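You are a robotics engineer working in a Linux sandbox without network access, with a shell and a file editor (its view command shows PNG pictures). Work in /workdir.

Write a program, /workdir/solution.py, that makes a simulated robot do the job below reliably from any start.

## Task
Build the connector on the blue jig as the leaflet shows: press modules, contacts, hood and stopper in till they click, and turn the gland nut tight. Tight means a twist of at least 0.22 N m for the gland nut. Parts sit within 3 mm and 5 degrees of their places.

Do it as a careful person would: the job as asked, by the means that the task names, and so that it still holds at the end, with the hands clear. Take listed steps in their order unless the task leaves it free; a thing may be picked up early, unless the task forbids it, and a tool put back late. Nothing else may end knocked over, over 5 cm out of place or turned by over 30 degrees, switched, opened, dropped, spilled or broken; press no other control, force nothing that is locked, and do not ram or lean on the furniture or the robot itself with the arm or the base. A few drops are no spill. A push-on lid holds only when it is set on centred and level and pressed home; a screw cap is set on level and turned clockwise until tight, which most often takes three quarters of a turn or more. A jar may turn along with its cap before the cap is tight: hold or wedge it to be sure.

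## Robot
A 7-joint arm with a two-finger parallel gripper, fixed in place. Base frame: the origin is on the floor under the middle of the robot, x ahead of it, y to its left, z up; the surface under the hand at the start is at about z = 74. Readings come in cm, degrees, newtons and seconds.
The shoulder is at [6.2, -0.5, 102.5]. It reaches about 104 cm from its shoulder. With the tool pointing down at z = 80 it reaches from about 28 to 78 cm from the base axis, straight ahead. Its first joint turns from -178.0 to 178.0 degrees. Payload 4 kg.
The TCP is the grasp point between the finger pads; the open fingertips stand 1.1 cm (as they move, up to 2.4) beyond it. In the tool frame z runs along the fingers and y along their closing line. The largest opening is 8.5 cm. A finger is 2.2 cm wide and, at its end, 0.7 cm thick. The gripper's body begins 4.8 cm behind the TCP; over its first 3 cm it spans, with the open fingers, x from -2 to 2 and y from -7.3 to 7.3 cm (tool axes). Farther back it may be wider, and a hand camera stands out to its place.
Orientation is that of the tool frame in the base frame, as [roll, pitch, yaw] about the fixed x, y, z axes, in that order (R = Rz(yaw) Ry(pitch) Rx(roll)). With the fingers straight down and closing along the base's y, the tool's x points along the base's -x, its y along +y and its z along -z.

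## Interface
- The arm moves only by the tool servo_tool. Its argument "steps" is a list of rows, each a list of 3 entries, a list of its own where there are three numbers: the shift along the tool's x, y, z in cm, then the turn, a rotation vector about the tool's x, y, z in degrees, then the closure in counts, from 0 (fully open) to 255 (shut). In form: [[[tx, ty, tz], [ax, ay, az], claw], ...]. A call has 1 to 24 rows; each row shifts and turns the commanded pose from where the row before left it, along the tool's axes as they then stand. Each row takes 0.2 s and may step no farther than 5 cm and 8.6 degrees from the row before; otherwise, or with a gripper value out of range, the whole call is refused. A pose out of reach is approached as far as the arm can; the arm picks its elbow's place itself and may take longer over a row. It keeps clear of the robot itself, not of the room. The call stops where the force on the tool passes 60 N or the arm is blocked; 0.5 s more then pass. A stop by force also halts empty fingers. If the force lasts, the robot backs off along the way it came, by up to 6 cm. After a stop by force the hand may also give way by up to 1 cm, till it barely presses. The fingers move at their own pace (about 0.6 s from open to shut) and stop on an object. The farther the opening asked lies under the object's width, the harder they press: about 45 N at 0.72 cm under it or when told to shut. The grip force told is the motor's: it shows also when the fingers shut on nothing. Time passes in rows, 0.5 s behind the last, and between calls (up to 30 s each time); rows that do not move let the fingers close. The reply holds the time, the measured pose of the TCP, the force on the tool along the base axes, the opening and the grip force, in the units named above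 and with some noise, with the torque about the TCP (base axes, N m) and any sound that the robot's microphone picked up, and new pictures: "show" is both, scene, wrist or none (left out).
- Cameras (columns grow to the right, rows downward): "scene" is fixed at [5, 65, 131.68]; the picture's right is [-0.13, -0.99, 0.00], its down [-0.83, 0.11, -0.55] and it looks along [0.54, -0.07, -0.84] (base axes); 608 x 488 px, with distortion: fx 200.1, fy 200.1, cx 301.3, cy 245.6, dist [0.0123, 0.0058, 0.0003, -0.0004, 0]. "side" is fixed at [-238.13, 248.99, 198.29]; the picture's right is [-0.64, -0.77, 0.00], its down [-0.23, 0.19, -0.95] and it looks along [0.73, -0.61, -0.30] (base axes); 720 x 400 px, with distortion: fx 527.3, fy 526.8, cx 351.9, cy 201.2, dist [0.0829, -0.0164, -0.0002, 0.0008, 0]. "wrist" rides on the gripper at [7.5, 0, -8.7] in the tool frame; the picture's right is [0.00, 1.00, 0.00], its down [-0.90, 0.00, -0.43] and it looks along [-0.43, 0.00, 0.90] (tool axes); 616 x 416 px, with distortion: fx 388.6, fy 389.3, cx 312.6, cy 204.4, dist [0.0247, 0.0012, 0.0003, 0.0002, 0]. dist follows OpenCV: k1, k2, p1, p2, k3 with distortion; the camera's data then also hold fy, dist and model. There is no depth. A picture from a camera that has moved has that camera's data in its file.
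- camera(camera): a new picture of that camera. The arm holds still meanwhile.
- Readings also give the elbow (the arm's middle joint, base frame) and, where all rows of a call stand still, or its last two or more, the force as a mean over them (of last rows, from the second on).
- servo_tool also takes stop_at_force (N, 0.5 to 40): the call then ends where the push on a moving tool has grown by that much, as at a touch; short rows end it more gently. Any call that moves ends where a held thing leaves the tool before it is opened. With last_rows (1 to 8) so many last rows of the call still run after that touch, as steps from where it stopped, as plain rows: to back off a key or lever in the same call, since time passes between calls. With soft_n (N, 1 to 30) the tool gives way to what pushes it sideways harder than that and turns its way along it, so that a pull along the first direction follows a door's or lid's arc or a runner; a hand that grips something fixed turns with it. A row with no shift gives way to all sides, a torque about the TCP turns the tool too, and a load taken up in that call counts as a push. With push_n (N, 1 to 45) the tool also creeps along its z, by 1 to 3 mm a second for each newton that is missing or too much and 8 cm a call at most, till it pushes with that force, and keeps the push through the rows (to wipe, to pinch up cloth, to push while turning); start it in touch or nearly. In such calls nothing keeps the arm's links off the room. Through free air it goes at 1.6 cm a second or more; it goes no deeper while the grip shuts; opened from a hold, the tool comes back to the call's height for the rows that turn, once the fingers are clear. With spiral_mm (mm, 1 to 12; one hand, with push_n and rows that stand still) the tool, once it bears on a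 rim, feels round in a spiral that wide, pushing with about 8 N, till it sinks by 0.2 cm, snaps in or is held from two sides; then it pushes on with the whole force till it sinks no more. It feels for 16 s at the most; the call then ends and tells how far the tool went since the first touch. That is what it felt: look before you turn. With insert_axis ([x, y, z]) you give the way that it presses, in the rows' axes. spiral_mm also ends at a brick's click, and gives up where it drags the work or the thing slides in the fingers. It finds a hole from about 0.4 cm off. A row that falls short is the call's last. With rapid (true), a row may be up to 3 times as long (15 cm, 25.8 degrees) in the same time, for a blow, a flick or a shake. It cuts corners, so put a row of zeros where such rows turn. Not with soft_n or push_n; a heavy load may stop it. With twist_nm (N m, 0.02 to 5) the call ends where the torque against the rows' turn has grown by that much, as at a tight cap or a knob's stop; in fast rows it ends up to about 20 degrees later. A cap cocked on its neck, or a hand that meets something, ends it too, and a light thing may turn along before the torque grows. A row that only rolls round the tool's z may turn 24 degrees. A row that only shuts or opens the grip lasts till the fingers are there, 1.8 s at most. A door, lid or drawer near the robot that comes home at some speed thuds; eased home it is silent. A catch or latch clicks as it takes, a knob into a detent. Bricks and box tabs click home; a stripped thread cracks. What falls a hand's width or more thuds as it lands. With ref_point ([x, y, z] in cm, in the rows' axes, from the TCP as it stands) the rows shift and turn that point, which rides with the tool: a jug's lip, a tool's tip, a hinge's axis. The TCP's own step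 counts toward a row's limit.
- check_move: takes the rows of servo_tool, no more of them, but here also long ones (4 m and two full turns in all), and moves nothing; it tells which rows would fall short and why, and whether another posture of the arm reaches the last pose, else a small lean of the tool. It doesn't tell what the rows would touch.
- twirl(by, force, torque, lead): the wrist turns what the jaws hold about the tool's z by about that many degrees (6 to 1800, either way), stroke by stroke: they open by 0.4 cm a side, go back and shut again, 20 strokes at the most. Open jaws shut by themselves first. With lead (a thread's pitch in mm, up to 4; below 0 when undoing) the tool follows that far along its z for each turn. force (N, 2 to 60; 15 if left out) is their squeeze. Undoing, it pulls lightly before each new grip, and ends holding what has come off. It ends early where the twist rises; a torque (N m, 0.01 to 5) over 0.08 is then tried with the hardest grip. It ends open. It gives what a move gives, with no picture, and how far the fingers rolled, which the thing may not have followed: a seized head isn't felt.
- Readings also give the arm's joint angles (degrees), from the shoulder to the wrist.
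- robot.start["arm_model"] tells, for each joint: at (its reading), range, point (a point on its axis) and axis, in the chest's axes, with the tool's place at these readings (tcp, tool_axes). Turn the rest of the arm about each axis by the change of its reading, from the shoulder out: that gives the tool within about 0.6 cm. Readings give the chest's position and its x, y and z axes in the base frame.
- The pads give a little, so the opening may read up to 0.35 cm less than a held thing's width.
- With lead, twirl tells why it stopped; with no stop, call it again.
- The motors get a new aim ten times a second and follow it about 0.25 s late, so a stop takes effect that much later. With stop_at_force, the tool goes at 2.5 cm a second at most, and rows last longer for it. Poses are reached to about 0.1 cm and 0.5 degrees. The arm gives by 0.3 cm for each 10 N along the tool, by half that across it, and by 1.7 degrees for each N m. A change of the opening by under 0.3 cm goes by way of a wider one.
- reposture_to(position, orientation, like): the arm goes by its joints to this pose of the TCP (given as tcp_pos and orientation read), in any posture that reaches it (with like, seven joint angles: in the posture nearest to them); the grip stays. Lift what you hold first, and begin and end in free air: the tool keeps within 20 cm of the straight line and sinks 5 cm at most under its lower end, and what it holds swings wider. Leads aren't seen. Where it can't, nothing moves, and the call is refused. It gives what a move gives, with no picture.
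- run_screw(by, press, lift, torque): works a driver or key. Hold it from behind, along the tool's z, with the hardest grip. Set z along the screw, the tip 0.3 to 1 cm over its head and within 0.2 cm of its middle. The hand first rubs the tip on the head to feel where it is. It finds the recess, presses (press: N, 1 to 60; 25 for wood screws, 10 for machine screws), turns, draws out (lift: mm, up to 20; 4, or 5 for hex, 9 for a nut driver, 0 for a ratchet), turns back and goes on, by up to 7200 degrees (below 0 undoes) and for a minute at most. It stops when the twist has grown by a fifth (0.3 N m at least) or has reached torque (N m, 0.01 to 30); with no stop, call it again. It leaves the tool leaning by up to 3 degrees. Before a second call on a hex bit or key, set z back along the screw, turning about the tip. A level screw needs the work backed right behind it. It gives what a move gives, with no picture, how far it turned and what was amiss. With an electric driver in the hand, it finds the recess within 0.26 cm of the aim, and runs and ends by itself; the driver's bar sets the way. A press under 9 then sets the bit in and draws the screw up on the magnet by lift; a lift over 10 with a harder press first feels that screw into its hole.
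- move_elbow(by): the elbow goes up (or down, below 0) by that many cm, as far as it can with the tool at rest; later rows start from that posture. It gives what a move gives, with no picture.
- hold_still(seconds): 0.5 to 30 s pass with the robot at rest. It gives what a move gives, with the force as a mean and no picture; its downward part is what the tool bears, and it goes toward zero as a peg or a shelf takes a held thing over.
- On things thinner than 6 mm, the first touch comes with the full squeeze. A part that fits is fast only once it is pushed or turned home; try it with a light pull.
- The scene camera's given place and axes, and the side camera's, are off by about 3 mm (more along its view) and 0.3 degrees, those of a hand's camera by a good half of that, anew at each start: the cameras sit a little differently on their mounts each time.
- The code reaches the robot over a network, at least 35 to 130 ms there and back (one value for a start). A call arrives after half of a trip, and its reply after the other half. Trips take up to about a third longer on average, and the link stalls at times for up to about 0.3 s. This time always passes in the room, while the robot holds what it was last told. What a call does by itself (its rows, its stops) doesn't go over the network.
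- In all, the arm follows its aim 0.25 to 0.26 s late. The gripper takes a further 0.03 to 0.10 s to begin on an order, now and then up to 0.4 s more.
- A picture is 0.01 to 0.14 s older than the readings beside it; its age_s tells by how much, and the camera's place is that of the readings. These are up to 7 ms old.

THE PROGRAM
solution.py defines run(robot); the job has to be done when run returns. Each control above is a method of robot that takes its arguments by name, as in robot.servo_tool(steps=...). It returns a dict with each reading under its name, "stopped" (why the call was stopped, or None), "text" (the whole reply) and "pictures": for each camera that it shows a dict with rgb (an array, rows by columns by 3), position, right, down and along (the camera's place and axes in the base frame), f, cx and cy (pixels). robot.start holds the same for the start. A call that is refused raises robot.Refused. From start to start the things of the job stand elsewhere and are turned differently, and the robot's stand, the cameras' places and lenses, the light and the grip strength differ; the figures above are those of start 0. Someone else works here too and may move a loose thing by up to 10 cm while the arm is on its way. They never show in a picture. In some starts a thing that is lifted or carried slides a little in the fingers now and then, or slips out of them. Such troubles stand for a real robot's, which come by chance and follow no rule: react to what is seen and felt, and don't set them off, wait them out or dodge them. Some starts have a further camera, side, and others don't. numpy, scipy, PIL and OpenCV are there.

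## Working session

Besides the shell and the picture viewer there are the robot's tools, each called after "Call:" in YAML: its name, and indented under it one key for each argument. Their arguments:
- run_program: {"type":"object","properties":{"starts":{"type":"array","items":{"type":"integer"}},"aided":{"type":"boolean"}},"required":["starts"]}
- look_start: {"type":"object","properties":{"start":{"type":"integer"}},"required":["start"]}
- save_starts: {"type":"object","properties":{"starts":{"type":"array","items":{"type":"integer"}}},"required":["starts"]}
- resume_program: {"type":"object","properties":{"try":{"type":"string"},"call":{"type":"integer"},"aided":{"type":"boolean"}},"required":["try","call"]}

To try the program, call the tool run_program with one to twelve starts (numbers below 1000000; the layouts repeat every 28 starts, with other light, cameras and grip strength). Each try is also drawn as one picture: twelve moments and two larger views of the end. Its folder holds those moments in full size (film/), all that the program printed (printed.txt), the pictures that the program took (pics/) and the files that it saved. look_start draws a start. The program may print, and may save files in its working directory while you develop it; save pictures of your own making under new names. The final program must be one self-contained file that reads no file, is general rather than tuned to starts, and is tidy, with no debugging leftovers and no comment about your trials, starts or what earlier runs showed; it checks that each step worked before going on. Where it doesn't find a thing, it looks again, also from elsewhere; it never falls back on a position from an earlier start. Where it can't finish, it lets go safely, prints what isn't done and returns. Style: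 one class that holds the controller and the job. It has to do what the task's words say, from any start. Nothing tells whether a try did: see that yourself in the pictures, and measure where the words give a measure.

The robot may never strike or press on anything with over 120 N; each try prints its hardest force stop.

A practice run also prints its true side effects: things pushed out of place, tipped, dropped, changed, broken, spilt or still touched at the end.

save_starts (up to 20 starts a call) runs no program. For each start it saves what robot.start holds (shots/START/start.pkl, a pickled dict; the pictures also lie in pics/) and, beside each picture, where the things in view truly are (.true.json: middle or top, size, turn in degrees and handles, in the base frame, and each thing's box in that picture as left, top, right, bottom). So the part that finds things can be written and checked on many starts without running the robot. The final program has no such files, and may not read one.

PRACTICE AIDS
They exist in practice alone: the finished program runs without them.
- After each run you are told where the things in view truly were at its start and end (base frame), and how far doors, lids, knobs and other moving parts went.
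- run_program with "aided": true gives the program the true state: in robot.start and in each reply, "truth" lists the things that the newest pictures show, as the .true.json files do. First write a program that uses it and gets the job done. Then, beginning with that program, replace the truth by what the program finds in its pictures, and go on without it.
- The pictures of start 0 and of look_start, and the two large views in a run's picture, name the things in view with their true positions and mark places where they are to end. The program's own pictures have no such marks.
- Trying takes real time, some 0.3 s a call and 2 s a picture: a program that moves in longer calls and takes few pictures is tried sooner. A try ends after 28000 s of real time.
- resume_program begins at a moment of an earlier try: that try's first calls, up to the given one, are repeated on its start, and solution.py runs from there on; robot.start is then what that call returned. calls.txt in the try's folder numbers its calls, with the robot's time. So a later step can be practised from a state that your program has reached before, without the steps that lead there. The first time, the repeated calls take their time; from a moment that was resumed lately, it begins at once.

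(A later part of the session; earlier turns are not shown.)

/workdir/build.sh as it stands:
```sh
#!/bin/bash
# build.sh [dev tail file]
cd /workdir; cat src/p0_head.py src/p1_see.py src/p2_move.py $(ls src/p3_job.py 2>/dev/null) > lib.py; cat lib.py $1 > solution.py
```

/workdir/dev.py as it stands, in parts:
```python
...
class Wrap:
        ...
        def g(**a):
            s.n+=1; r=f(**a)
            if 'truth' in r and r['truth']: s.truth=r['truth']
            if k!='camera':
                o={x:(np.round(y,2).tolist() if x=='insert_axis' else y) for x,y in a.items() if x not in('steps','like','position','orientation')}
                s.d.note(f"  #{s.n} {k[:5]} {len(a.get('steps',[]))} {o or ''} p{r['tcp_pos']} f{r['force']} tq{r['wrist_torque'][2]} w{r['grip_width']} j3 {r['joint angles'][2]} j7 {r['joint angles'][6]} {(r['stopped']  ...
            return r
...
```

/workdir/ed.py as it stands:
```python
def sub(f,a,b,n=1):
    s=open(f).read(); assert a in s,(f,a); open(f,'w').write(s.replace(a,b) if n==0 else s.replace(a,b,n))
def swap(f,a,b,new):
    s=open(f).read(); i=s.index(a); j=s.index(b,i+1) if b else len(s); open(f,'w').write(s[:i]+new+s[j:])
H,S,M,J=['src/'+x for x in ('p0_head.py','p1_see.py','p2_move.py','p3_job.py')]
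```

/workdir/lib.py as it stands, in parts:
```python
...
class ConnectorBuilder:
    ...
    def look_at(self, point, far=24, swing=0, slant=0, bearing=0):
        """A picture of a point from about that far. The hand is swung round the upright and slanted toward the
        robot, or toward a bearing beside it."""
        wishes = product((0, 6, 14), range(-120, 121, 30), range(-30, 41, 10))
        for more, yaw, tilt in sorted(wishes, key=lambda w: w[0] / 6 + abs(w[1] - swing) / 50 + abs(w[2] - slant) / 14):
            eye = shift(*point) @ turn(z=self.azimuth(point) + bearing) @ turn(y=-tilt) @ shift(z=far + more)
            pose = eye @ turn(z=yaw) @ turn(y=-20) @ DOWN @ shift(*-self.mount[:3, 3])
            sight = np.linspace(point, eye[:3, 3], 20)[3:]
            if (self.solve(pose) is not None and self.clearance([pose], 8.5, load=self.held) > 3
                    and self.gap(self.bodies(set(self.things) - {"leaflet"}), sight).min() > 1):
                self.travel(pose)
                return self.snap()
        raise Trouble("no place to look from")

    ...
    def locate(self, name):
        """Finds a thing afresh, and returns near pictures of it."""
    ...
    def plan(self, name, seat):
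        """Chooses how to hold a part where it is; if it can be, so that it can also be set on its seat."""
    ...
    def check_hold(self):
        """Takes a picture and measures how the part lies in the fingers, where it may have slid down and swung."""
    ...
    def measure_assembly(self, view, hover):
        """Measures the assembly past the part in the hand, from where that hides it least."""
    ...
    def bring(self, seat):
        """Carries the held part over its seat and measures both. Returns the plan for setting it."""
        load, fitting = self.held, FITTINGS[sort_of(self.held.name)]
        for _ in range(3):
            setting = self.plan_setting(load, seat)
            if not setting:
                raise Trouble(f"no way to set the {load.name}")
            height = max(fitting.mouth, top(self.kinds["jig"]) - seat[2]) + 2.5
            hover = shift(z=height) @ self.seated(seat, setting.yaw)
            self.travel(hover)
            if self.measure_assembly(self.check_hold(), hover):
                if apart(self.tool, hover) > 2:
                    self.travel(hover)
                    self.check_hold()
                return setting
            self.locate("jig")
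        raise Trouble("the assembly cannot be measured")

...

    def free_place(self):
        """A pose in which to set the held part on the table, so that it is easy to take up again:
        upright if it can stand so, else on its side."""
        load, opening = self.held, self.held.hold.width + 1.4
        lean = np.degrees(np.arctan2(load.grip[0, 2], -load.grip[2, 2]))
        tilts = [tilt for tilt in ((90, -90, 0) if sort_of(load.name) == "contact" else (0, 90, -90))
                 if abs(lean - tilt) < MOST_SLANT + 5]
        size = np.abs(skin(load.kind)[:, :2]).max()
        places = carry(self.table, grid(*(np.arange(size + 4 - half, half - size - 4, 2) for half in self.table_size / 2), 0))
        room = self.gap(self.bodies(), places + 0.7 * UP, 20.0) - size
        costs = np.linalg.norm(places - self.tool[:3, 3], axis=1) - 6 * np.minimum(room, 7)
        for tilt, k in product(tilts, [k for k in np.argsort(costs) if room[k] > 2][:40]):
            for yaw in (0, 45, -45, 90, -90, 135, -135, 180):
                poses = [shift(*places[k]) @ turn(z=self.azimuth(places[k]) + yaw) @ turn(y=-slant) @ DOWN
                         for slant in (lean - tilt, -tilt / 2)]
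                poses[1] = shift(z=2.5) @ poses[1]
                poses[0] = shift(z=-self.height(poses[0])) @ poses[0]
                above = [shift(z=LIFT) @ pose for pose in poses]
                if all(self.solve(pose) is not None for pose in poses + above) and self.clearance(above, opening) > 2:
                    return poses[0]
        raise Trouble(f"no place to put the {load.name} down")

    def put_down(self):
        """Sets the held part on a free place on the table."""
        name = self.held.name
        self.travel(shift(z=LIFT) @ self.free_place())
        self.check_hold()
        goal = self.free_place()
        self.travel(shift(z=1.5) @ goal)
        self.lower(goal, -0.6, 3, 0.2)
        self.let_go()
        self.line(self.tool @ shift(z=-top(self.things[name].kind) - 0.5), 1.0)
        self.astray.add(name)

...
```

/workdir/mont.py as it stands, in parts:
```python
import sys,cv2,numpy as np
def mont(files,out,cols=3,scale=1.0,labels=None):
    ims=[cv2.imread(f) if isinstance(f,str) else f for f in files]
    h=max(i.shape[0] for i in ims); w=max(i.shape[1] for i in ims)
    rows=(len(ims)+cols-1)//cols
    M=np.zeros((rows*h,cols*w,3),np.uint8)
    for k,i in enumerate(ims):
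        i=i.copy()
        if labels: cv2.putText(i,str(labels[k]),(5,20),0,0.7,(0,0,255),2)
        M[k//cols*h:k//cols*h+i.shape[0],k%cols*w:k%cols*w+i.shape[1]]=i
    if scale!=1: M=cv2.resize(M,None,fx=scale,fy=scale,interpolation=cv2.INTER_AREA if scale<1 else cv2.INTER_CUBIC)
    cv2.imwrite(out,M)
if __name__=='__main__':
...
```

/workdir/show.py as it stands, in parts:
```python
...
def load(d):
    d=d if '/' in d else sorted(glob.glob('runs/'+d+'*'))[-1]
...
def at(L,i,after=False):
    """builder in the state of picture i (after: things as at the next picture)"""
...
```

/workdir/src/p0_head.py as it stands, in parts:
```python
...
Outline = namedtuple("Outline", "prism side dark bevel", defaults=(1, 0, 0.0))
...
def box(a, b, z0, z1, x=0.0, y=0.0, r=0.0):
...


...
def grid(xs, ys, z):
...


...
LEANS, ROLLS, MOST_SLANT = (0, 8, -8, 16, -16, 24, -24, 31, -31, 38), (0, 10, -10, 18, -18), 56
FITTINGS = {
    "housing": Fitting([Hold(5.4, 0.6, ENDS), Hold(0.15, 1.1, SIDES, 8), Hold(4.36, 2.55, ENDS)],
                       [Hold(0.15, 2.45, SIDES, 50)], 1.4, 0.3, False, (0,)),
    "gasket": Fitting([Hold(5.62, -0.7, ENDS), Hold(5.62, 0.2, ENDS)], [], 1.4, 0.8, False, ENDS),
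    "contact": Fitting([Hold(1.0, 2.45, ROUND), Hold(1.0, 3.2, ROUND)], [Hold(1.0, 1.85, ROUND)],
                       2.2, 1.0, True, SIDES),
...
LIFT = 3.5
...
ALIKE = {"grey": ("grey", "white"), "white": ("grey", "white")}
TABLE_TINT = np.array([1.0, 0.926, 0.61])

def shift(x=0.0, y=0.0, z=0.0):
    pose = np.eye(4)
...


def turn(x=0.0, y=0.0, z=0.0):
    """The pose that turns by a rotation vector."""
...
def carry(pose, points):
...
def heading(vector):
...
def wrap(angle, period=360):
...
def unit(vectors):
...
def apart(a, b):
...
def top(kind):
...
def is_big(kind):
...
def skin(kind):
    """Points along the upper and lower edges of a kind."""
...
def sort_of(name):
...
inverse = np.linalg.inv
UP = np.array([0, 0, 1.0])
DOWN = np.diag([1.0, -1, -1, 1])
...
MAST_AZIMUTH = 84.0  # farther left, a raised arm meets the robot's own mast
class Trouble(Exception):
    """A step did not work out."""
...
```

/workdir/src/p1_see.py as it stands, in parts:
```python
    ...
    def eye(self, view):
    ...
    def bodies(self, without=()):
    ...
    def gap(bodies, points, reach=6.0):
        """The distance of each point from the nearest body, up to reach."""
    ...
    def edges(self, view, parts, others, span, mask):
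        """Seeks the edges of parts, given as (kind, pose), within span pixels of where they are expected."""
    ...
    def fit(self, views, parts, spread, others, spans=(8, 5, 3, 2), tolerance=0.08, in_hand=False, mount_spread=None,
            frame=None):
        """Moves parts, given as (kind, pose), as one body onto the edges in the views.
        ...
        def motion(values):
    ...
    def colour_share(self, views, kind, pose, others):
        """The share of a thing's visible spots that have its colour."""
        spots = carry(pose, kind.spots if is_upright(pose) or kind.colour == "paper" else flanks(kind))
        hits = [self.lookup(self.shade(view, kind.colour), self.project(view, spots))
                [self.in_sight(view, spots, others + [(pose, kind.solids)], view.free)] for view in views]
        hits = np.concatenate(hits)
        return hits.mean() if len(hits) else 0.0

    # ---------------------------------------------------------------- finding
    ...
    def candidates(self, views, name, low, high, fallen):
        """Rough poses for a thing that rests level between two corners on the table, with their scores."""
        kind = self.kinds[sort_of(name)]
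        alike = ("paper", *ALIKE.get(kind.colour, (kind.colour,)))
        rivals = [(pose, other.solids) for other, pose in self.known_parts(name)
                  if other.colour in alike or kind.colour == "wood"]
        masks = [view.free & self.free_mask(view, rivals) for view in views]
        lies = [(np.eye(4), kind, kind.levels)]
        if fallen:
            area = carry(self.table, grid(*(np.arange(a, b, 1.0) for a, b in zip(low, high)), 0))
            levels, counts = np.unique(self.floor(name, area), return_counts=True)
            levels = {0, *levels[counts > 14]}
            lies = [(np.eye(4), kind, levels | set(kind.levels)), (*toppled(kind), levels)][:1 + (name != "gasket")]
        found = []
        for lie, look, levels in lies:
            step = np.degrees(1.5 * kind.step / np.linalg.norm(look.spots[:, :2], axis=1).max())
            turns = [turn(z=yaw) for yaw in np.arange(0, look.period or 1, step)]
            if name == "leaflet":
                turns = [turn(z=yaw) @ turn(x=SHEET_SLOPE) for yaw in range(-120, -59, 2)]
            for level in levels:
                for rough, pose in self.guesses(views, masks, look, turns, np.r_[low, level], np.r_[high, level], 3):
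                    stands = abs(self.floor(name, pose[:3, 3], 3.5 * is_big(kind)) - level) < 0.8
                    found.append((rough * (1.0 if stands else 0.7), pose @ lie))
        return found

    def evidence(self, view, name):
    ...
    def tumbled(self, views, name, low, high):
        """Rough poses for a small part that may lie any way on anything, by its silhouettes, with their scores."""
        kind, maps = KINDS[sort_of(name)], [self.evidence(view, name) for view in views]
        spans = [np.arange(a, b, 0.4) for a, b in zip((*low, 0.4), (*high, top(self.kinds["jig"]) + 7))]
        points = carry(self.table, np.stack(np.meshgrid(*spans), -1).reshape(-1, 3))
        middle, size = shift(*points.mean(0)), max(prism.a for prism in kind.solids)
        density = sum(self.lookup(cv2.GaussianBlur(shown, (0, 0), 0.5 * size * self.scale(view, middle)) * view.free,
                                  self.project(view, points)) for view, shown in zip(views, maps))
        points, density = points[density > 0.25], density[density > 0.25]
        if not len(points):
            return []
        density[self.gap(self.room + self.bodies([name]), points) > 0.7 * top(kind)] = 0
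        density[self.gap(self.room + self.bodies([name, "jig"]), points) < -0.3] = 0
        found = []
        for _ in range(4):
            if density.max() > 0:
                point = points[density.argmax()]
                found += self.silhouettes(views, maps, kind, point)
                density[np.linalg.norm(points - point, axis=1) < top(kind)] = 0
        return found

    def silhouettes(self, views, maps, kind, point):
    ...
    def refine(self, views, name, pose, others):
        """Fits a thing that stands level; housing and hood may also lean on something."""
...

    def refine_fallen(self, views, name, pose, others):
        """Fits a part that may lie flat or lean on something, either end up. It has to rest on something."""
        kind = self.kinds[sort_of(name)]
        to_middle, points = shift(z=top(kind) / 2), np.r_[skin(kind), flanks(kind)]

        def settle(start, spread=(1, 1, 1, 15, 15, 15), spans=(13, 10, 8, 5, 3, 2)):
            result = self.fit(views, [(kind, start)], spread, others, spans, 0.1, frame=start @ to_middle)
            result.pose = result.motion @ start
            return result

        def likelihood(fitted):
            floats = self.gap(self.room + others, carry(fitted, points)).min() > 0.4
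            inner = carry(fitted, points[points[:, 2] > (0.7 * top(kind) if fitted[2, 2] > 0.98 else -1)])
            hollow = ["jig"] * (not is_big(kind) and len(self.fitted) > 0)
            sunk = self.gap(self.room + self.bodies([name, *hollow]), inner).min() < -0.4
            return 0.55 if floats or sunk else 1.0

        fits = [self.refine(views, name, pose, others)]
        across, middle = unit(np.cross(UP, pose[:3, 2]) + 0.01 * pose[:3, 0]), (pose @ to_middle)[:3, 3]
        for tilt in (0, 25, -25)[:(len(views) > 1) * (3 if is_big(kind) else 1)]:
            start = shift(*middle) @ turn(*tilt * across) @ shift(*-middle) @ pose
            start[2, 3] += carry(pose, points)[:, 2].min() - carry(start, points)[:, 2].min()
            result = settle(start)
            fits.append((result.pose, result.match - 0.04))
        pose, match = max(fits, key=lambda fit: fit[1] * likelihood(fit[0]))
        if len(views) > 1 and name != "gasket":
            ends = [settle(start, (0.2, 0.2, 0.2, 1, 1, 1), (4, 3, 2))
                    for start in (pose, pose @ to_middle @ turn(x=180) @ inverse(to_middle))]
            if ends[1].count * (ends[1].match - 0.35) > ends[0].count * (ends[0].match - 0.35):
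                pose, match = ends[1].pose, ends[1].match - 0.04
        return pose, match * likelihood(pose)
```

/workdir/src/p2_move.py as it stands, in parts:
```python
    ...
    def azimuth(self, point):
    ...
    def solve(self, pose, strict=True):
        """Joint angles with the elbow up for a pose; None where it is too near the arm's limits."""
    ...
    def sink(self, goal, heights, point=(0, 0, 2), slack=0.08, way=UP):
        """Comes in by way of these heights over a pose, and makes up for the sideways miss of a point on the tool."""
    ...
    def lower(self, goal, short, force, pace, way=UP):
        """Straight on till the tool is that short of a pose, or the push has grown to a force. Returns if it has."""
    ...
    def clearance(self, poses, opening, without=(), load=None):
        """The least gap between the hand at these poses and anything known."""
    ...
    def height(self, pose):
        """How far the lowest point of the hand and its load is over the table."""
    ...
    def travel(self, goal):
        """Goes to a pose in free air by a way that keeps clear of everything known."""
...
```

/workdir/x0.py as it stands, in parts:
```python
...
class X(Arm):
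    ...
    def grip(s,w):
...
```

View /workdir/tmp/a.png

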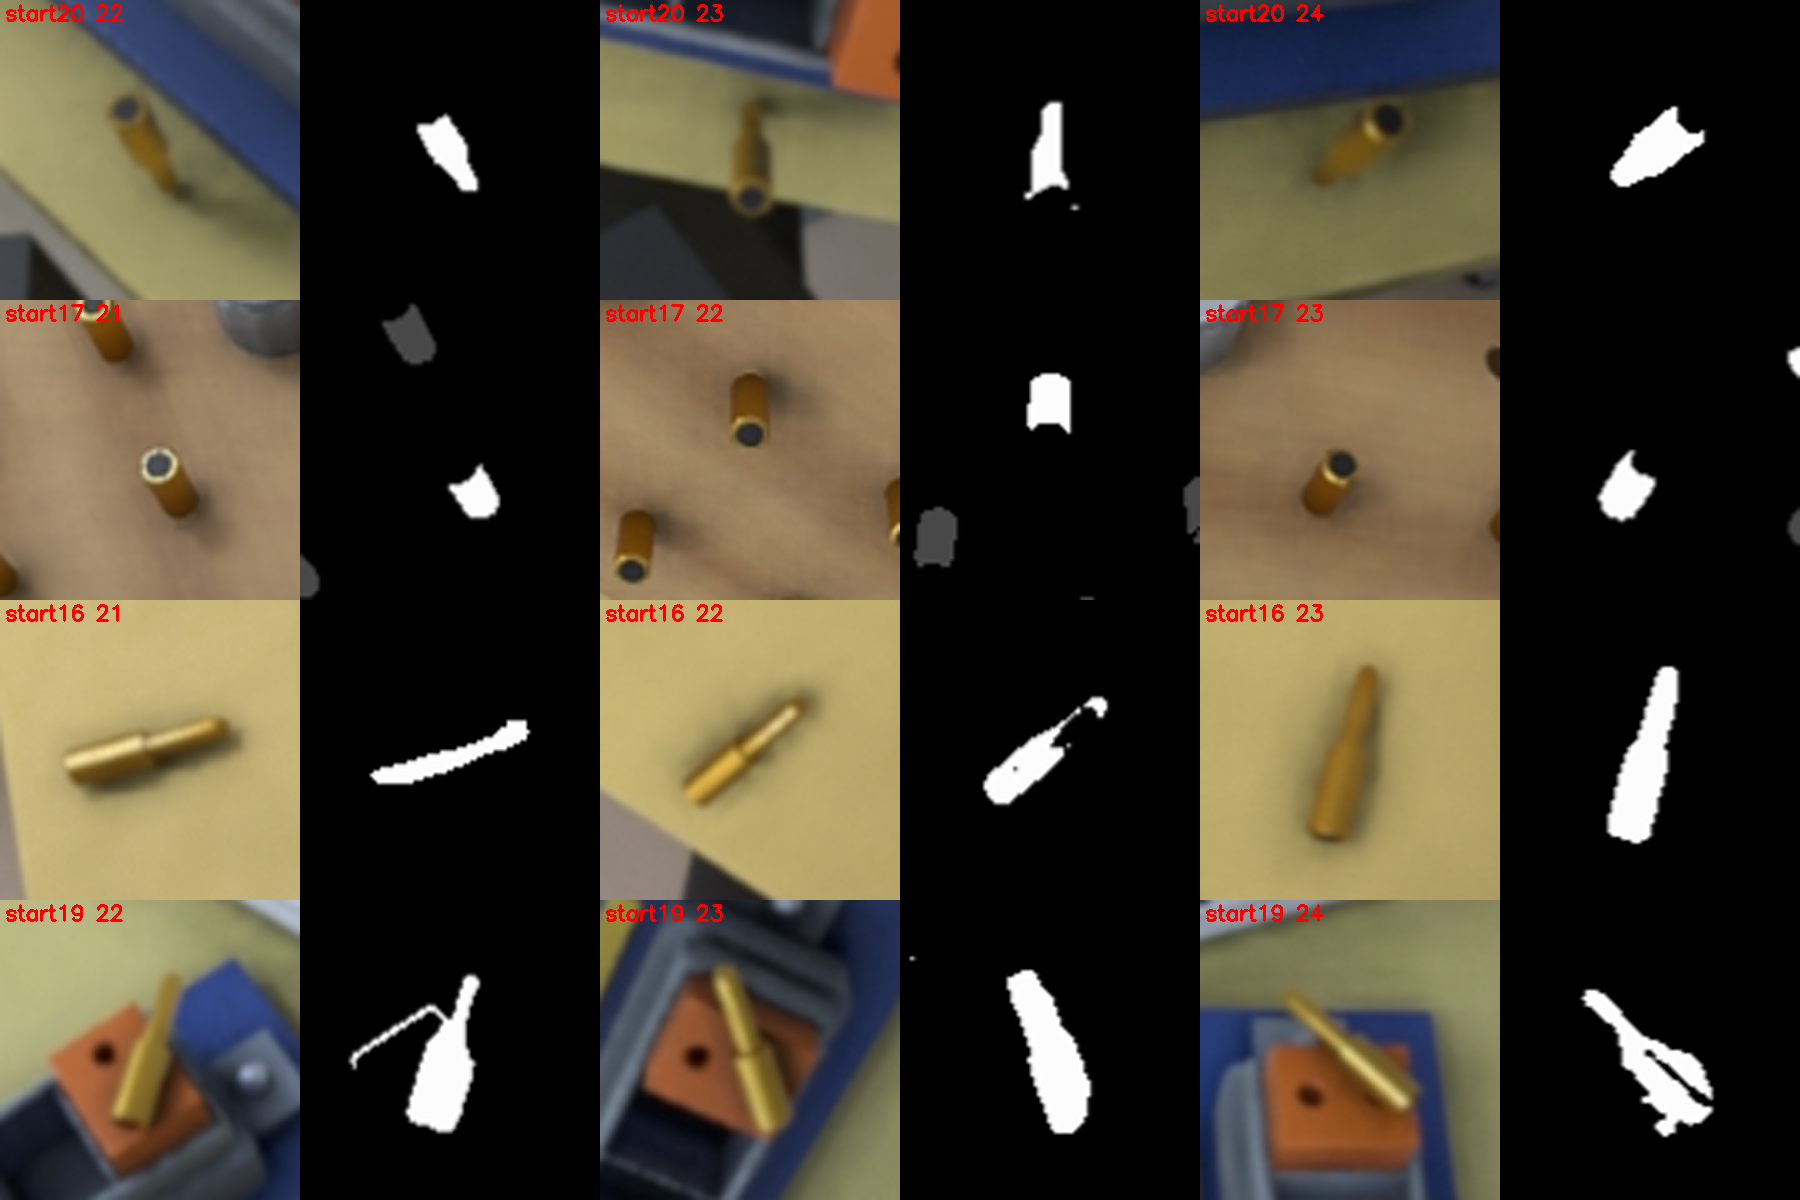

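```bash
cd /workdir && python - <<'E'
exec(open('ed.py').read())
sub(S,"        return hits.mean() if len(hits) else 0.0\n","        return min(hits.mean() / (GOLD_SHARE if kind.colour == \"gold\" else 1), 1) if len(hits) else 0.0\n")
sub(H,"TABLE_TINT =","GOLD_SHARE = 0.7  # the rest of a contact glints\nTABLE_TINT =")
sub(S,'''        guesses = self.tumbled(views, name, *bounds) if fallen and not is_big(kind) \\
            else self.candidates(views, name, *bounds, fallen)
        guesses.sort(key=lambda guess: -guess[0])
        best = None
        for rough, pose in guesses[:10 if fallen else 4]:
            if best and rough < 0.6 * guesses[0][0] and best.score > 0.5 + 0.2 * fallen:
                break
''','''        guesses = self.candidates(views, name, *bounds, fallen and is_big(kind))
        if fallen and not is_big(kind):
            guesses = self.tumbled(views, name, *bounds) + [(0, pose) for _, pose in guesses[:2]]
        best = None
        for rough, pose in guesses:
            if best and rough < 0.6 * guesses[0][0] and best.score > (0.75 if fallen else 0.5):
                break
''')
sub(S,'''                    found.append((rough * (1.0 if stands else 0.7), pose @ lie))
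        return found
''','''                    found.append((rough * (1.0 if stands else 0.7), pose @ lie))
        return sorted(found, key=lambda guess: -guess[0])[:8 if fallen else 4]
''')
sub(S,'''< top(kind)] = 0
        return found
''','''< top(kind)] = 0
        return sorted(found, key=lambda guess: -guess[0])[:8]
''')
sub(S,'''    def refine_fallen(self''','''    def laid_flat(self, kind, pose, others):
        """A pose tipped onto the part's nearest face, and moved up or down onto what is close under it."""
        up, middle = pose[2, :3], carry(pose, UP * top(kind) / 2)
        face = up * (np.abs(up) == np.abs(up).max()) if kind.period or abs(up[2]) > 0.7 else up * (1, 1, 0)
        axis = np.cross(pose[:3, :3] @ unit(face), UP)
        pose = shift(*middle) @ turn(*unit(axis) * np.degrees(np.arcsin(np.linalg.norm(axis)))) @ shift(*-middle) @ pose
        rises = np.arange(-1.2, 1.2, 0.04)
        clear = self.gap(self.room + others, carry(pose, skin(kind)) + rises[:, None, None] * UP).min(1) > 0
        return shift(z=rises[clear.argmax()]) @ pose if clear.argmax() else pose

    def refine_fallen(self''')
sub(S,"fits = [self.refine(views, name, pose, others)]","fits = [self.refine(views, name, pose if is_big(kind) else self.laid_flat(kind, pose, others), others)]")
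E
./build.sh; export OMP_NUM_THREADS=1 OPENBLAS_NUM_THREADS=1; timeout 570 python t28.py 3 runs/029_start{20,19,14,17,16}
```

```text
029_start20 22 round contact 6 12s score 0.65 c [20.01 22.66 76.18] z-axis [-0.  0.  1.] tilt 0 truth ([20.0, 22.7, 76.2], -88.0, 0)
029_start20 25 sweep contact 6 4s none
029_start20 37 sweep contact 6 3s none
029_start19 22 round contact 6 11s score 0.71 c [44.75  5.27 81.11] z-axis [-0.91 -0.4   0.  ] tilt 90 truth ([44.7, 5.3, 81.1], -66.0, 90)
029_start19 25 sweep contact 6 14s score 0.69 c [44.7   5.54 81.36] z-axis [ 0.89  0.45 -0.03] tilt 92 truth ([44.7, 5.3, 81.1], -66.0, 90)
029_start19 30 round contact 6 9s score 0.75 c [44.71  5.19 81.23] z-axis [-0.89 -0.44  0.1 ] tilt 84 truth ([44.7, 5.3, 81.1], -66.0, 90)
029_start14 18 round orange 9s score 0.77 c [47.55  6.73 76.14] z-axis [ 0.02 -0.01 -1.  ] tilt 179 truth ([47.5, 6.8, 76.3], -80.0, 180)
029_start14 21 round orange 15s score 0.69 c [47.47  6.78 76.12] z-axis [ 0.01 -0.01 -1.  ] tilt 179 truth ([47.5, 6.8, 76.3], -80.0, 180)
029_start14 24 sweep orange 11s none
029_start17 21 round contact 5 11s score 0.86 c [10.92 47.64 76.71] z-axis [0. 0. 1.] tilt 0 truth ([10.9, 47.6, 76.7], -43.0, 0)
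029_start17 24 round contact 5 12s score 0.88 c [10.93 47.61 76.71] z-axis [0. 0. 1.] tilt 0 truth ([10.9, 47.6, 76.7], -54.0, 1)
029_start16 21 round contact 5 16s score 0.70 c [ 4.34 40.61 74.49] z-axis [-0.77 -0.64  0.  ] tilt 90 truth ([4.4, 40.6, 74.5], -49.0, 90)
```

```bash
cd /workdir && grep -v ' pic ' runs/029_start6/trace.txt | sed -n '/CK orange/,$p' | cut -c1-150 | sed -n '10,62p'
```

```text
 hold m0.98 s0.71 [-0.01  0.01 -0.1   0.   -0.9   0.  ] moved [-0.06  0.01 -0.1 ] -0.9 [40.32 34.67 84.1 ] err [ 0.02 -0.03  0.1 ] yaw -0.0 tilt 1.0/0
 track jig True m0.70 s0.34 [ 0.01 -0.02  0.    0.    0.   -0.02] [36.74 31.79 75.41] err [-0.06 -0.01  0.01] yaw -0.3 tilt 0.0/0
  #78 servo 2  p[40.22, 34.61, 84.76] f[-0.7, -0.4, -0.5] tq-0.01 w3.61 j3 0.4 j7 -6.8   
  #79 servo 1  p[40.28, 34.65, 84.22] f[0.3, 1.1, -0.7] tq-0.02 w3.61 j3 0.4 j7 -6.8   
  #80 servo 13 {'stop_at_force': 16} p[40.35, 34.68, 81.52] f[-1.2, 0.3, 1.5] tq-0.03 w3.61 j3 0.2 j7 -6.7   
  #81 servo 1  p[40.35, 34.66, 81.4] f[0.3, -0.4, -0.1] tq0.03 w4.32 j3 0.2 j7 -6.6   
 inserted left 0.92 clicked False
  #82 servo 4  p[40.34, 34.64, 85.16] f[-0.1, 0.4, 0.4] tq0.01 w4.32 j3 0.1 j7 -6.7   
  #83 servo 1  p[40.35, 34.65, 85.19] f[0.3, -0.1, 0.1] tq-0.04 w0.0 j3 0.1 j7 -6.7   
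  #84 servo 1  p[40.35, 34.64, 84.7] f[0.0, 0.7, 0.5] tq-0.04 w0.0 j3 -0.3 j7 -6.2   
  #85 servo 15 {'stop_at_force': 22} p[40.38, 34.73, 82.99] f[-0.6, -0.8, 0.8] tq0.01 w0.0 j3 -0.3 j7 -6.3 stopped in row 15: TOUCH  
  #86 servo 2  p[40.35, 34.7, 84.88] f[-0.4, 1.0, -0.2] tq-0.03 w0.0 j3 -0.4 j7 -6.3   
 pressed left 0.01 clicked False
  #87 servo 1  p[40.36, 34.73, 84.15] f[0.3, 0.6, 0.0] tq0.03 w0.0 j3 -0.4 j7 -6.3   
  #88 servo 1  p[40.36, 34.72, 84.16] f[0.8, -0.5, 0.1] tq0.02 w0.0 j3 -0.4 j7 -6.3   
  #89 servo 1  p[40.38, 34.74, 83.92] f[0.3, 0.6, 0.2] tq0.0 w0.0 j3 0.0 j7 -7.0   
  #90 servo 11 {'stop_at_force': 35} p[40.37, 34.7, 82.98] f[-5.6, -6.2, 23.7] tq0.0 w0.0 j3 -0.1 j7 -7.0   
  #91 servo 2  p[40.47, 34.75, 83.76] f[-0.6, -0.1, -0.6] tq0.02 w0.0 j3 -0.1 j7 -7.0   
 pressed left 0.00 clicked False
 plan orange (3.64, 3.4) yaw 180 lean 0 roll 0 slant 0 cost 4.77 cpu 0
  #92 servo 3  p[40.29, 34.68, 85.37] f[-0.2, -0.4, -0.5] tq-0.01 w5.0 j3 -0.5 j7 -6.6   
 track orange True m0.84 s0.70 [ 0.08  0.08  0.    0.    0.   -0.32] [40.43 34.77 78.32] err [-0.07 -0.03  0.02] yaw -0.6 tilt 0.0/0
  #94 servo 2  p[40.38, 34.69, 83.45] f[1.2, -0.8, 0.3] tq0.03 w5.0 j3 -0.2 j7 -7.1   
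  #95 servo 5 {'stop_at_force': 6} p[40.47, 34.71, 81.8] f[0.1, 0.3, -0.1] tq0.0 w4.95 j3 -0.2 j7 -7.1   
  #96 servo 1  p[40.45, 34.7, 81.83] f[-0.2, 0.4, -0.6] tq-0.04 w3.65 j3 -0.2 j7 -7.1   
  #97 servo 3  p[40.41, 34.67, 85.3] f[-0.4, -0.3, -0.2] tq0.02 w3.65 j3 -0.4 j7 -7.1   
  #98 servo 15  p[50.1, 24.8, 83.27] f[-0.3, 0.1, -0.8] tq0.03 w3.65 j3 1.8 j7 1.3   
 hold m0.96 s0.80 [-0.02 -0.01  0.11  0.   -0.8   0.  ] moved [-0.08 -0.01  0.11] -0.8 [50.07 24.79 79.68] err [-0.13 -0.01 -0.02] yaw 0.2 tilt 0.6/0
  #100 servo 3  p[50.18, 24.61, 81.41] f[0.2, -0.9, -0.6] tq0.0 w3.65 j3 1.5 j7 1.9   
  #101 servo 11 {'stop_at_force': 3} p[50.24, 24.77, 79.86] f[-0.6, 0.0, 0.4] tq0.04 w3.65 j3 1.4 j7 1.7 stopped in row 10: TOUCH  
  #102 servo 1  p[50.24, 24.77, 79.86] f[-0.8, -0.5, -0.1] tq0.02 w4.37 j3 1.4 j7 1.8   
  #103 servo 6  p[50.11, 24.69, 84.94] f[0.5, -0.5, -0.3] tq-0.02 w4.37 j3 1.4 j7 1.5   
 put down orange [50.22 24.79 76.27] err [-0.08 -0.01 -0.03] yaw 0.2 tilt 0.4/0
 plan gasket (5.62, -0.7) yaw 0 lean 0 roll 0 slant 0 cost 0.42 cpu 0
  #104 servo 12  p[36.77, 31.73, 84.84] f[-0.3, 0.3, -0.2] tq0.0 w7.05 j3 -1.9 j7 -8.9   
 track gasket True m0.65 s0.43 [-0.1  -0.05  0.    0.    0.    0.7 ] [36.64 31.74 78.16] err [-0.16  0.04  0.06] yaw 0.4 tilt 0.0/0
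  #106 servo 4  p[36.7, 31.82, 81.09] f[0.2, -0.4, 0.9] tq0.01 w7.05 j3 -2.4 j7 -7.8   
  #107 servo 6 {'stop_at_force': 6} p[36.63, 31.83, 79.28] f[0.9, -0.3, 0.1] tq0.01 w7.05 j3 -2.3 j7 -8.0   
  #108 servo 1  p[36.67, 31.8, 79.4] f[-0.6, -0.5, 4.2] tq0.0 w5.61 j3 -2.2 j7 -8.1   
  #109 servo 3  p[36.63, 31.81, 82.76] f[0.2, 0.2, 0.1] tq-0.02 w5.61 j3 -2.5 j7 -8.0   
 TROUBLE no place to put the gasket down
  #110 servo 6  p[36.76, 31.78, 87.69] f[0.9, 0.3, -0.9] tq-0.01 w5.61 j3 -2.9 j7 -7.7   
 TROUBLE no place to put the gasket down
  #111 servo 3  p[36.67, 31.84, 90.04] f[0.3, -0.3, -0.5] tq-0.01 w5.61 j3 -3.1 j7 -7.8   
 TROUBLE no place to put the gasket down
  #112 servo 1  p[36.67, 31.83, 90.01] f[0.7, 0.1, -0.3] tq0.02 w5.61 j3 -3.1 j7 -7.8   
 TROUBLE no place to put the gasket down
  #113 servo 1  p[36.67, 31.83, 90.01] f[0.5, 0.6, -0.1] tq0.0 w5.61 j3 -3.1 j7 -7.8   
 TROUBLE no place to put the gasket down
  #114 servo 1  p[36.67, 31.83, 90.01] f[0.4, 0.2, -0.2] tq0.01 w5.61 j3 -3.1 j7 -7.8   
 TROUBLE no place to put the gasket down
  #115 servo 1  p[36.67, 31.83, 90.01] f[0.1, 0.4, -0.1] tq0.01 w5.61 j3 -3.1 j7 -7.8   
 TROUBLE no place to put the gasket down
```

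```bash
cd /workdir && grep 'track jig\|calib\|find jig' runs/029_start6/trace.txt | cut -c1-150; python - <<'E'
from show import *
L=load('runs/029_start6')
last=None
for i,l in enumerate(L):
    for t in l['truth']:
        if t['name']=='connector jig' and (t['centre'],t['yaw'])!=last: last=(t['centre'],t['yaw']); print(i,l['tag'],last)
E
grep -v ' pic ' runs/029_start6/trace.txt | tail -8 | cut -c1-150; ls runs/029_start6 | head -20
```

```text
 find jig True 0.78 [37.25 32.83 75.4 ] err [-0.05  0.23  0.  ] yaw 0.5 tilt 0.0/0
 pic 5  look_at<calibrate
 pic 6  look_at<calibrate
 pic 7  look_at<calibrate
 pic 8  look_at<calibrate
 calib m0.87 s1.00 [ 0.13  0.17  0.01  0.    0.   -0.16] mount [ 7.68  0.16 -9.06] [-0.01 -0.1   0.04] z 74.01 [37.27 32.61 75.41] err [-0.03  0.01  0
 track jig True m0.50 s0.51 [-0.06  0.06  0.    0.    0.    0.29] [37.21 32.68 75.41] err [-0.09  0.08  0.01] yaw 0.7 tilt 0.0/0
 track jig True m0.80 s0.83 [-0.46 -0.87  0.    0.    0.   -2.02] [36.75 31.81 75.41] err [-0.05  0.01  0.01] yaw -0.4 tilt 0.0/0
 track jig True m0.69 s0.58 [-0.04  0.11  0.    0.    0.    0.02] [36.71 31.93 75.41] err [-0.09  0.13  0.01] yaw -0.4 tilt 0.0/0
 track jig True m0.87 s0.55 [ 0.02 -0.12  0.    0.    0.    0.07] [36.73 31.81 75.41] err [-0.07  0.01  0.01] yaw -0.3 tilt 0.0/0
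 track jig True m0.70 s0.34 [ 0.01 -0.02  0.    0.    0.   -0.02] [36.74 31.79 75.41] err [-0.06 -0.01  0.01] yaw -0.3 tilt 0.0/0
0  overlook<sweep ([37.3, 32.6, 75.4], -140.0)
15 housing make_fast<do_step ([36.8, 31.8, 75.4], -141.0)
  #118 servo 1  p[36.67, 31.83, 90.01] f[-0.6, -0.2, 0.4] tq0.02 w5.61 j3 -3.1 j7 -7.8   
 TROUBLE None
  #119 servo 1  p[36.67, 31.83, 90.01] f[-0.6, 0.2, 0.5] tq-0.03 w5.61 j3 -3.1 j7 -7.8   
 TROUBLE no place to put the gasket down
  #120 servo 1  p[36.67, 31.83, 90.01] f[-0.4, -0.6, -0.4] tq0.04 w5.61 j3 -3.1 j7 -7.8   
== CK end call 120 t=264.4 cpu=69
  #121 servo 12  p[30.9, 30.93, 90.71] f[-0.7, 0.3, -0.5] tq0.0 w5.61 j3 30.0 j7 -106.1   
  #123 servo 23  p[39.63, 29.83, 91.34] f[-1.0, -0.1, -1.1] tq-0.02 w5.61 j3 -25.2 j7 71.3   
calls.txt
film
film.png
log.pkl
pics
printed.txt
solution.py
trace.txt
```

```bash
cd /workdir && grep -v ' pic ' runs/029_start6/trace.txt | sed -n '/CK housing/,/CK gasket/p' | cut -c1-170 | tail -20; for d in runs/028_start* runs/029_start*; do python - $d <<'E'
import sys,pickle
L=pickle.load(open(sys.argv[1]+'/log.pkl','rb'))['log'];last=None;o=[]
for i,l in enumerate(L):
    for t in l['truth']:
        if t['name']=='connector jig' and (last is None or abs(t['centre'][0]-last[0])+abs(t['centre'][1]-last[1])>0.25): 
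            if last: o.append((l['tag'].split()[0],round(t['centre'][0]-last[0],1),round(t['centre'][1]-last[1],1)))
            last=t['centre']
if o: print(sys.argv[1],o)
E
done
```

```text
  #33 servo 11 {'stop_at_force': 6} p[49.97, 15.67, 76.63] f[-0.5, 0.1, 0.6] tq0.0 w6.82 j3 -4.4 j7 48.6   
  #34 servo 1  p[49.94, 15.67, 76.65] f[0.7, 0.4, 1.0] tq0.07 w5.4 j3 -4.2 j7 48.4   
  #35 servo 3  p[49.96, 15.68, 80.15] f[0.2, -0.5, -3.9] tq-0.02 w5.4 j3 -3.5 j7 49.8   
  #36 servo 17  p[37.33, 32.71, 81.96] f[1.1, -0.3, -2.7] tq0.01 w5.4 j3 1.2 j7 -4.5   
 hold m0.88 s0.36 [ 0.03 -0.01 -0.06  0.    0.47  0.  ] moved [ 0.04 -0.01 -0.06] 0.5 [37.34 32.72 81.3 ] err [0.04 0.02 0.1 ] yaw -0.4 tilt 0.4/0
  #38 servo 6  p[44.51, 24.1, 87.99] f[-0.9, 0.5, -2.9] tq-0.01 w5.4 j3 2.6 j7 9.7   
 track jig True m0.50 s0.51 [-0.06  0.06  0.    0.    0.    0.29] [37.21 32.68 75.41] err [-0.09  0.08  0.01] yaw 0.7 tilt 0.0/0
  #40 servo 6  p[37.13, 32.61, 81.81] f[0.4, 0.0, -3.3] tq-0.02 w5.4 j3 2.0 j7 -4.4   
 hold m0.83 s0.36 [ 0.03 -0.01 -0.04  0.    0.57  0.  ] moved [ 0.04 -0.01 -0.04] 0.6 [37.14 32.63 81.14] err [-0.06  0.03  0.04] yaw 0.1 tilt 0.8/0
  #42 servo 2  p[37.36, 32.76, 80.44] f[0.0, -0.1, -3.5] tq0.03 w5.4 j3 1.6 j7 -3.6   
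  #43 servo 1  p[37.15, 32.62, 79.9] f[0.3, 0.0, -3.9] tq0.0 w5.4 j3 1.6 j7 -3.7   
  #44 servo 10 {'stop_at_force': 8} p[37.23, 32.6, 78.53] f[2.3, -1.4, -3.5] tq0.02 w5.4 j3 1.9 j7 -4.3 stopped in row 10: TOUCH  
  #45 servo 8 {'push_n': 8, 'insert_axis': [0.0, -0.01, 1.0], 'spiral_mm': 4} p[36.71, 31.79, 77.87] f[8.0, -5.6, 5.6] tq0.11 w5.4 j3 1.9 j7 -5.7   [-0.53, -0.8, -0.13]
  #46 servo 1  p[36.71, 31.8, 77.89] f[-0.2, -0.1, -1.0] tq0.01 w6.07 j3 1.9 j7 -5.6   
 inserted left -0.10 clicked False
  #47 servo 4  p[36.23, 32.03, 81.44] f[0.8, -0.7, -0.1] tq0.0 w6.07 j3 1.7 j7 -6.2   
  #48 servo 3  p[36.2, 32.18, 84.48] f[-0.3, 0.2, 0.6] tq-0.01 w8.55 j3 1.8 j7 -6.6   
 track jig True m0.80 s0.83 [-0.46 -0.87  0.    0.    0.   -2.02] [36.75 31.81 75.41] err [-0.05  0.01  0.01] yaw -0.4 tilt 0.0/0
 lies_on True m0.97 s0.60 [-0.06  0.02  0.19  1.46  0.75  0.01] [36.76 31.86 77.5 ] err [0.06 0.06 0.2 ] yaw -0.3 tilt 1.6/0
== CK gasket call 49 t=151.4 cpu=62
runs/028_start8 [('housing', -0.8, -0.3)]
runs/029_start17 [('housing', 0.4, -0.3)]
runs/029_start6 [('housing', -0.5, -0.8)]
```

```bash
cd /workdir && cat > t30.py <<'E'
from show import *
import glob,collections
from multiprocessing import Pool
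VAR={'old':[Outline(box(10,4.5,0,1.4),bevel=0.1),Outline(box(6,.47,1.4,1.7,y=-3.87),dark=-1)],
 'top0':[Outline(box(10,4.5,0,1.4),bevel=0.1),Outline(box(6,.47,1.7,1.7,y=-3.87))],
 'top-1':[Outline(box(10,4.5,0,1.4),bevel=0.1),Outline(box(6,.47,1.7,1.7,y=-3.87),dark=-1)],
 'top0b':[Outline(box(10,4.5,0,1.4),bevel=0.1),Outline(box(6,.47,1.65,1.65,y=-3.9))],
 'none':[Outline(box(10,4.5,0,1.4),bevel=0.1)],
 'nobev':[Outline(box(10,4.5,0,1.4),bevel=0.04),Outline(box(6,.47,1.7,1.7,y=-3.87))]}
def one(d):
    L=load(d); out=[]
    for i,l in enumerate(L):
        if l['tag'].startswith('housing') and ('measure_assembly' in l['tag'] or 'beside' in l['tag'] or 'bring' in l['tag']) and 'check_hold' not in l['tag']:
            T=[x for x in l['truth'] if x['name']=='connector jig']
            for k,o in VAR.items():
                b,v=at(L,i); j=b.things['jig']; p0=j.pose; j.kind=j.kind._replace(outlines=o)
                r=b.fit([v],[(j.kind,j.pose)],(.3,.3,0,0,0,3),b.bodies(['jig']),(14,9,5,3,2),frame=shift(*p0[:3,3]))
                out.append((k,d[5:],r.match,np.hypot(*r.change[:2]),abs(r.change[5])))
            break
    return out
if __name__=='__main__':
    R=[x for r in Pool(2).map(one,sorted(glob.glob('runs/02[89]_start*'))) for x in r]
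    for k in VAR:
        a=np.array([x[2:] for x in R if x[0]==k]); print(k,len(a),'match',np.sort(a[:,0])[:4].round(2),np.median(a[:,0]).round(2),'shift',np.median(a[:,1]).round(3),np.sort(a[:,1])[-4:].round(2),'yaw',np.median(a[:,2]).round(2),np.sort(a[:,2])[-4:].round(2))
E
export OMP_NUM_THREADS=1 OPENBLAS_NUM_THREADS=1; python t30.py
```

```text
old 23 match [0.38 0.38 0.4  0.46] 0.69 shift 0.075 [0.21 0.21 0.23 0.24] yaw 0.1 [0.6  0.91 0.97 1.16]
top0 23 match [0.86 0.87 0.88 0.88] 0.97 shift 0.058 [0.14 0.17 0.23 0.24] yaw 0.06 [0.19 0.23 0.29 0.37]
top-1 23 match [0.83 0.85 0.86 0.9 ] 0.97 shift 0.06 [0.14 0.17 0.23 0.24] yaw 0.07 [0.17 0.18 0.29 0.38]
top0b 23 match [0.9  0.93 0.94 0.94] 0.98 shift 0.063 [0.14 0.17 0.23 0.24] yaw 0.06 [0.2  0.22 0.3  0.38]
none 23 match [0.67 0.67 0.74 0.81] 0.98 shift 0.101 [0.37 0.71 0.74 0.77] yaw 0.07 [0.16 0.19 0.23 0.25]
nobev 23 match [0.91 0.93 0.94 0.95] 0.97 shift 0.06 [0.14 0.17 0.23 0.23] yaw 0.07 [0.25 0.31 0.34 0.41]
```

```bash
cd /workdir && cat > t31.py <<'E'
from show import *
import glob,collections
from multiprocessing import Pool
def V(z,y,b=.47,a=6,bev=.1): return [Outline(box(10,4.5,0,1.4),bevel=bev),Outline(box(a,b,z,z,y=y))]
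VAR={'old':[Outline(box(10,4.5,0,1.4),bevel=0.1),Outline(box(6,.47,1.4,1.7,y=-3.87),dark=-1)],
 '1.7':V(1.7,-3.87),'1.65':V(1.65,-3.9),'1.6':V(1.6,-3.9),'1.6 .5':V(1.6,-3.9,.5),'1.6 b.05':V(1.6,-3.9,.48,6,.05)}
def one(d):
    L=load(d); out=[]; I=[i for i,l in enumerate(L) if 'calibrate' in l['tag']][:4]
    T=[x for x in L[I[0]]['truth'] if x['name']=='connector jig'][0]
    for k,o in VAR.items():
        b,_=at(L,I[0]); views=[at(L,i)[1] for i in I]; j=b.things['jig']; j.kind=j.kind._replace(outlines=o)
        r=b.fit(views,[(j.kind,j.pose)],(1,1,.04,0,0,5),b.bodies(['jig']),(18,12,8,5,3,2,2),mount_spread=(.3,.3,.4,.3,.3,.3))
        p=r.motion@j.pose; E=[b.edges(v,[(j.kind,p)],b.bodies(['jig']),2.5,v.free) for v in views]
        off=np.concatenate([e.offset[e.weight>.5] for e in E])
        out.append((k,r.match,np.abs(off).mean(),np.hypot(*(p[:2,3]-T['centre'][:2])),p[2,3]-74,b.mount[2,3]))
    return out
if __name__=='__main__':
    R=[x for r in Pool(2).map(one,sorted(glob.glob('runs/028_start*'))) for x in r]
    for k in VAR:
        a=np.array([x[1:] for x in R if x[0]==k]); print(k,len(a),'match',a[:,0].min().round(2),a.mean(0).round(3),a.std(0).round(3))
E
export OMP_NUM_THREADS=1 OPENBLAS_NUM_THREADS=1; python t31.py
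```

```text
old 12 match 0.86 [ 0.906  0.446  0.046 -0.006 -8.924] [0.027 0.061 0.026 0.023 0.162]
1.7 12 match 0.92 [ 0.938  0.379  0.046 -0.013 -8.92 ] [0.01  0.032 0.028 0.018 0.168]
1.65 12 match 0.89 [ 0.923  0.442  0.05  -0.011 -8.929] [0.013 0.027 0.03  0.019 0.168]
1.6 12 match 0.89 [ 0.919  0.44   0.048 -0.005 -8.93 ] [0.015 0.03  0.03  0.022 0.168]
1.6 .5 12 match 0.76 [ 0.839  0.542  0.048 -0.004 -8.923] [0.049 0.028 0.026 0.023 0.168]
1.6 b.05 12 match 0.9 [ 0.921  0.475  0.048 -0.015 -8.958] [0.015 0.028 0.029 0.024 0.167]
```

```bash
cd /workdir && python - <<'E'
exec(open('ed.py').read())
sub(S,"fits.append((result.pose, result.match - 0.04))","fits.append((result.pose, result.match - 0.06))")
swap(J,"    def free_place(self):","    def put_down(self):",'''    def free_place(self):
        """A pose in which to set the held part on the table, so that it is easy to take up again:
        upright if it can stand so, else on its side."""
        load, opening = self.held, self.held.hold.width + 1.4
        lean = np.degrees(np.arctan2(load.grip[0, 2], -load.grip[2, 2]))
        places = grid(*(np.arange(3 - half, half - 3, 1.5) for half in self.table_size / 2), 0)
        for tilt in (90, -90, 0) if sort_of(load.name) == "contact" else (0, 90, -90):
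            options = []
            for yaw in range(0, 360, 15) if abs(lean - tilt) < MOST_SLANT + 5 else ():
                hand = turn(z=yaw) @ turn(y=tilt - lean) @ DOWN
                foot = places[:, None] + carry(hand @ load.grip, skin(load.kind)[::3]) * (1, 1, 0) + 0.7 * UP
                room = np.minimum(self.gap(self.bodies(), carry(self.table, foot), 7.0).min(1),
                                  (self.table_size / 2 - np.abs(foot[..., :2])).min((1, 2)) - 1)
                for place, spare in zip(places[room > 2], room[room > 2]):
                    pose = self.table @ shift(*place) @ hand
                    roll = wrap(heading(pose[:3, 1]) + 90 - self.azimuth(pose[:3, 3]))
                    options.append((apart(pose, self.tool) - 6 * spare + abs(roll) / 15, pose))
            for _, pose in sorted(options, key=lambda option: option[0])[:1500:3]:
                again = shift(z=2.5) @ pose @ turn(y=tilt / 2 - lean)
                poses = [shift(z=-self.height(pose)) @ pose, again]
                above = [shift(z=LIFT) @ pose for pose in poses]
                if all(self.solve(pose) is not None for pose in poses + above) and self.clearance(above, opening) > 2:
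                    return poses[0]
        raise Trouble(f"no place to put the {load.name} down")

''')
sub(J,'''        name = self.held.name
        self.travel(shift(z=LIFT) @ self.free_place())
        self.check_hold()
        goal = self.free_place()
        self.travel(shift(z=1.5) @ goal)
        self.lower(goal, -0.6, 3, 0.2)
''','''        name, goal = self.held.name, self.free_place()
        self.travel(shift(z=LIFT) @ goal)
        self.check_hold()
        goal = shift(z=-self.height(goal)) @ goal
        self.sink(goal, (1.2,), slack=0.5)
        self.lower(goal, -0.6, 3, 0.2)
''')
sub(J,'''            if self.measure_assembly(self.check_hold(), hover):
                if apart(self.tool, hover) > 2:
                    self.travel(hover)
                    self.check_hold()
                return setting
            self.locate("jig")
''','''            if not self.measure_assembly(self.check_hold(), hover):
                before = self.things["jig"].pose
                self.locate("jig")
                if np.abs(self.things["jig"].pose - before).max() > 0.3:
                    continue
            if apart(self.tool, hover) > 2:
                self.travel(hover)
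                self.check_hold()
            return setting
''')
sub(J,'''            sight = np.linspace(point, eye[:3, 3], 20)[3:]
            if (self.solve(pose) is not None and self.clearance([pose], 8.5, load=self.held) > 3
''','''            sight = np.linspace(point, eye[:3, 3], 20)[3:]
            by_mast = self.azimuth(carry(pose, -30 * UP)) > max(MAST_AZIMUTH, self.azimuth(point) + 3)
            if (not by_mast and self.solve(pose) is not None and self.clearance([pose], 8.5, load=self.held) > 3
''')
E
./build.sh; cat > t32.py <<'E'
from show import *
import time
for d in ('runs/029_start0','runs/029_start1','runs/029_start8','runs/029_start6','runs/029_start13','runs/029_start14','runs/029_start19'):
    L=load(d); i=max(k for k,l in enumerate(L) if 'hover<pick' in l['tag']); b,v=at(L,i)
    name=min((n for n in b.things if sort_of(n) in FITTINGS),key=lambda n:np.linalg.norm((b.things[n].pose-b.tool)[:2,3]))
    b.held=None; g=b.plan(name,None); g.grip=g.taken=inverse(g.hand); b.tool=b.things[name].pose@g.hand; del b.things[name]; b.held=g; b.reading['grip_width']=g.hold.width
    t=time.time()
    try: p=b.free_place(); part=p@g.grip; print(d,name,g.lean,'table xy',(inverse(b.table)@p)[:3,3].round(1),'part up',part[:3,2].round(2),'room',b.gap(b.bodies(),carry(part,skin(g.kind))).min().round(1),f'{time.time()-t:.0f}s')
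    except Trouble as e: print(d,e)
E
export OMP_NUM_THREADS=1 OPENBLAS_NUM_THREADS=1; python t32.py
```

```text
runs/029_start0 housing 0 table xy [-10.5 -16.9   3.5] part up [0. 0. 1.] room 5.5 16s
runs/029_start1 housing 0 table xy [-12.  -14.2   3.5] part up [0. 0. 1.] room 3.7 15s
runs/029_start8 housing 0 table xy [-9.1  2.3  2.6] part up [0. 0. 1.] room 2.8 15s
runs/029_start6 gasket 0 table xy [-15.1 -13.9   2. ] part up [0. 0. 1.] room 3.7 14s
runs/029_start13 gasket 0 table xy [-10.7 -17.2   2. ] part up [0. 0. 1.] room 4.1 14s
runs/029_start14 orange -45 table xy [10.5 37.   5. ] part up [-0. -0.  1.] room 6.0 3s
runs/029_start19 contact 6 0 table xy [-9.  14.5  4.8] part up [0. 0. 1.] room 6.0 5s
```

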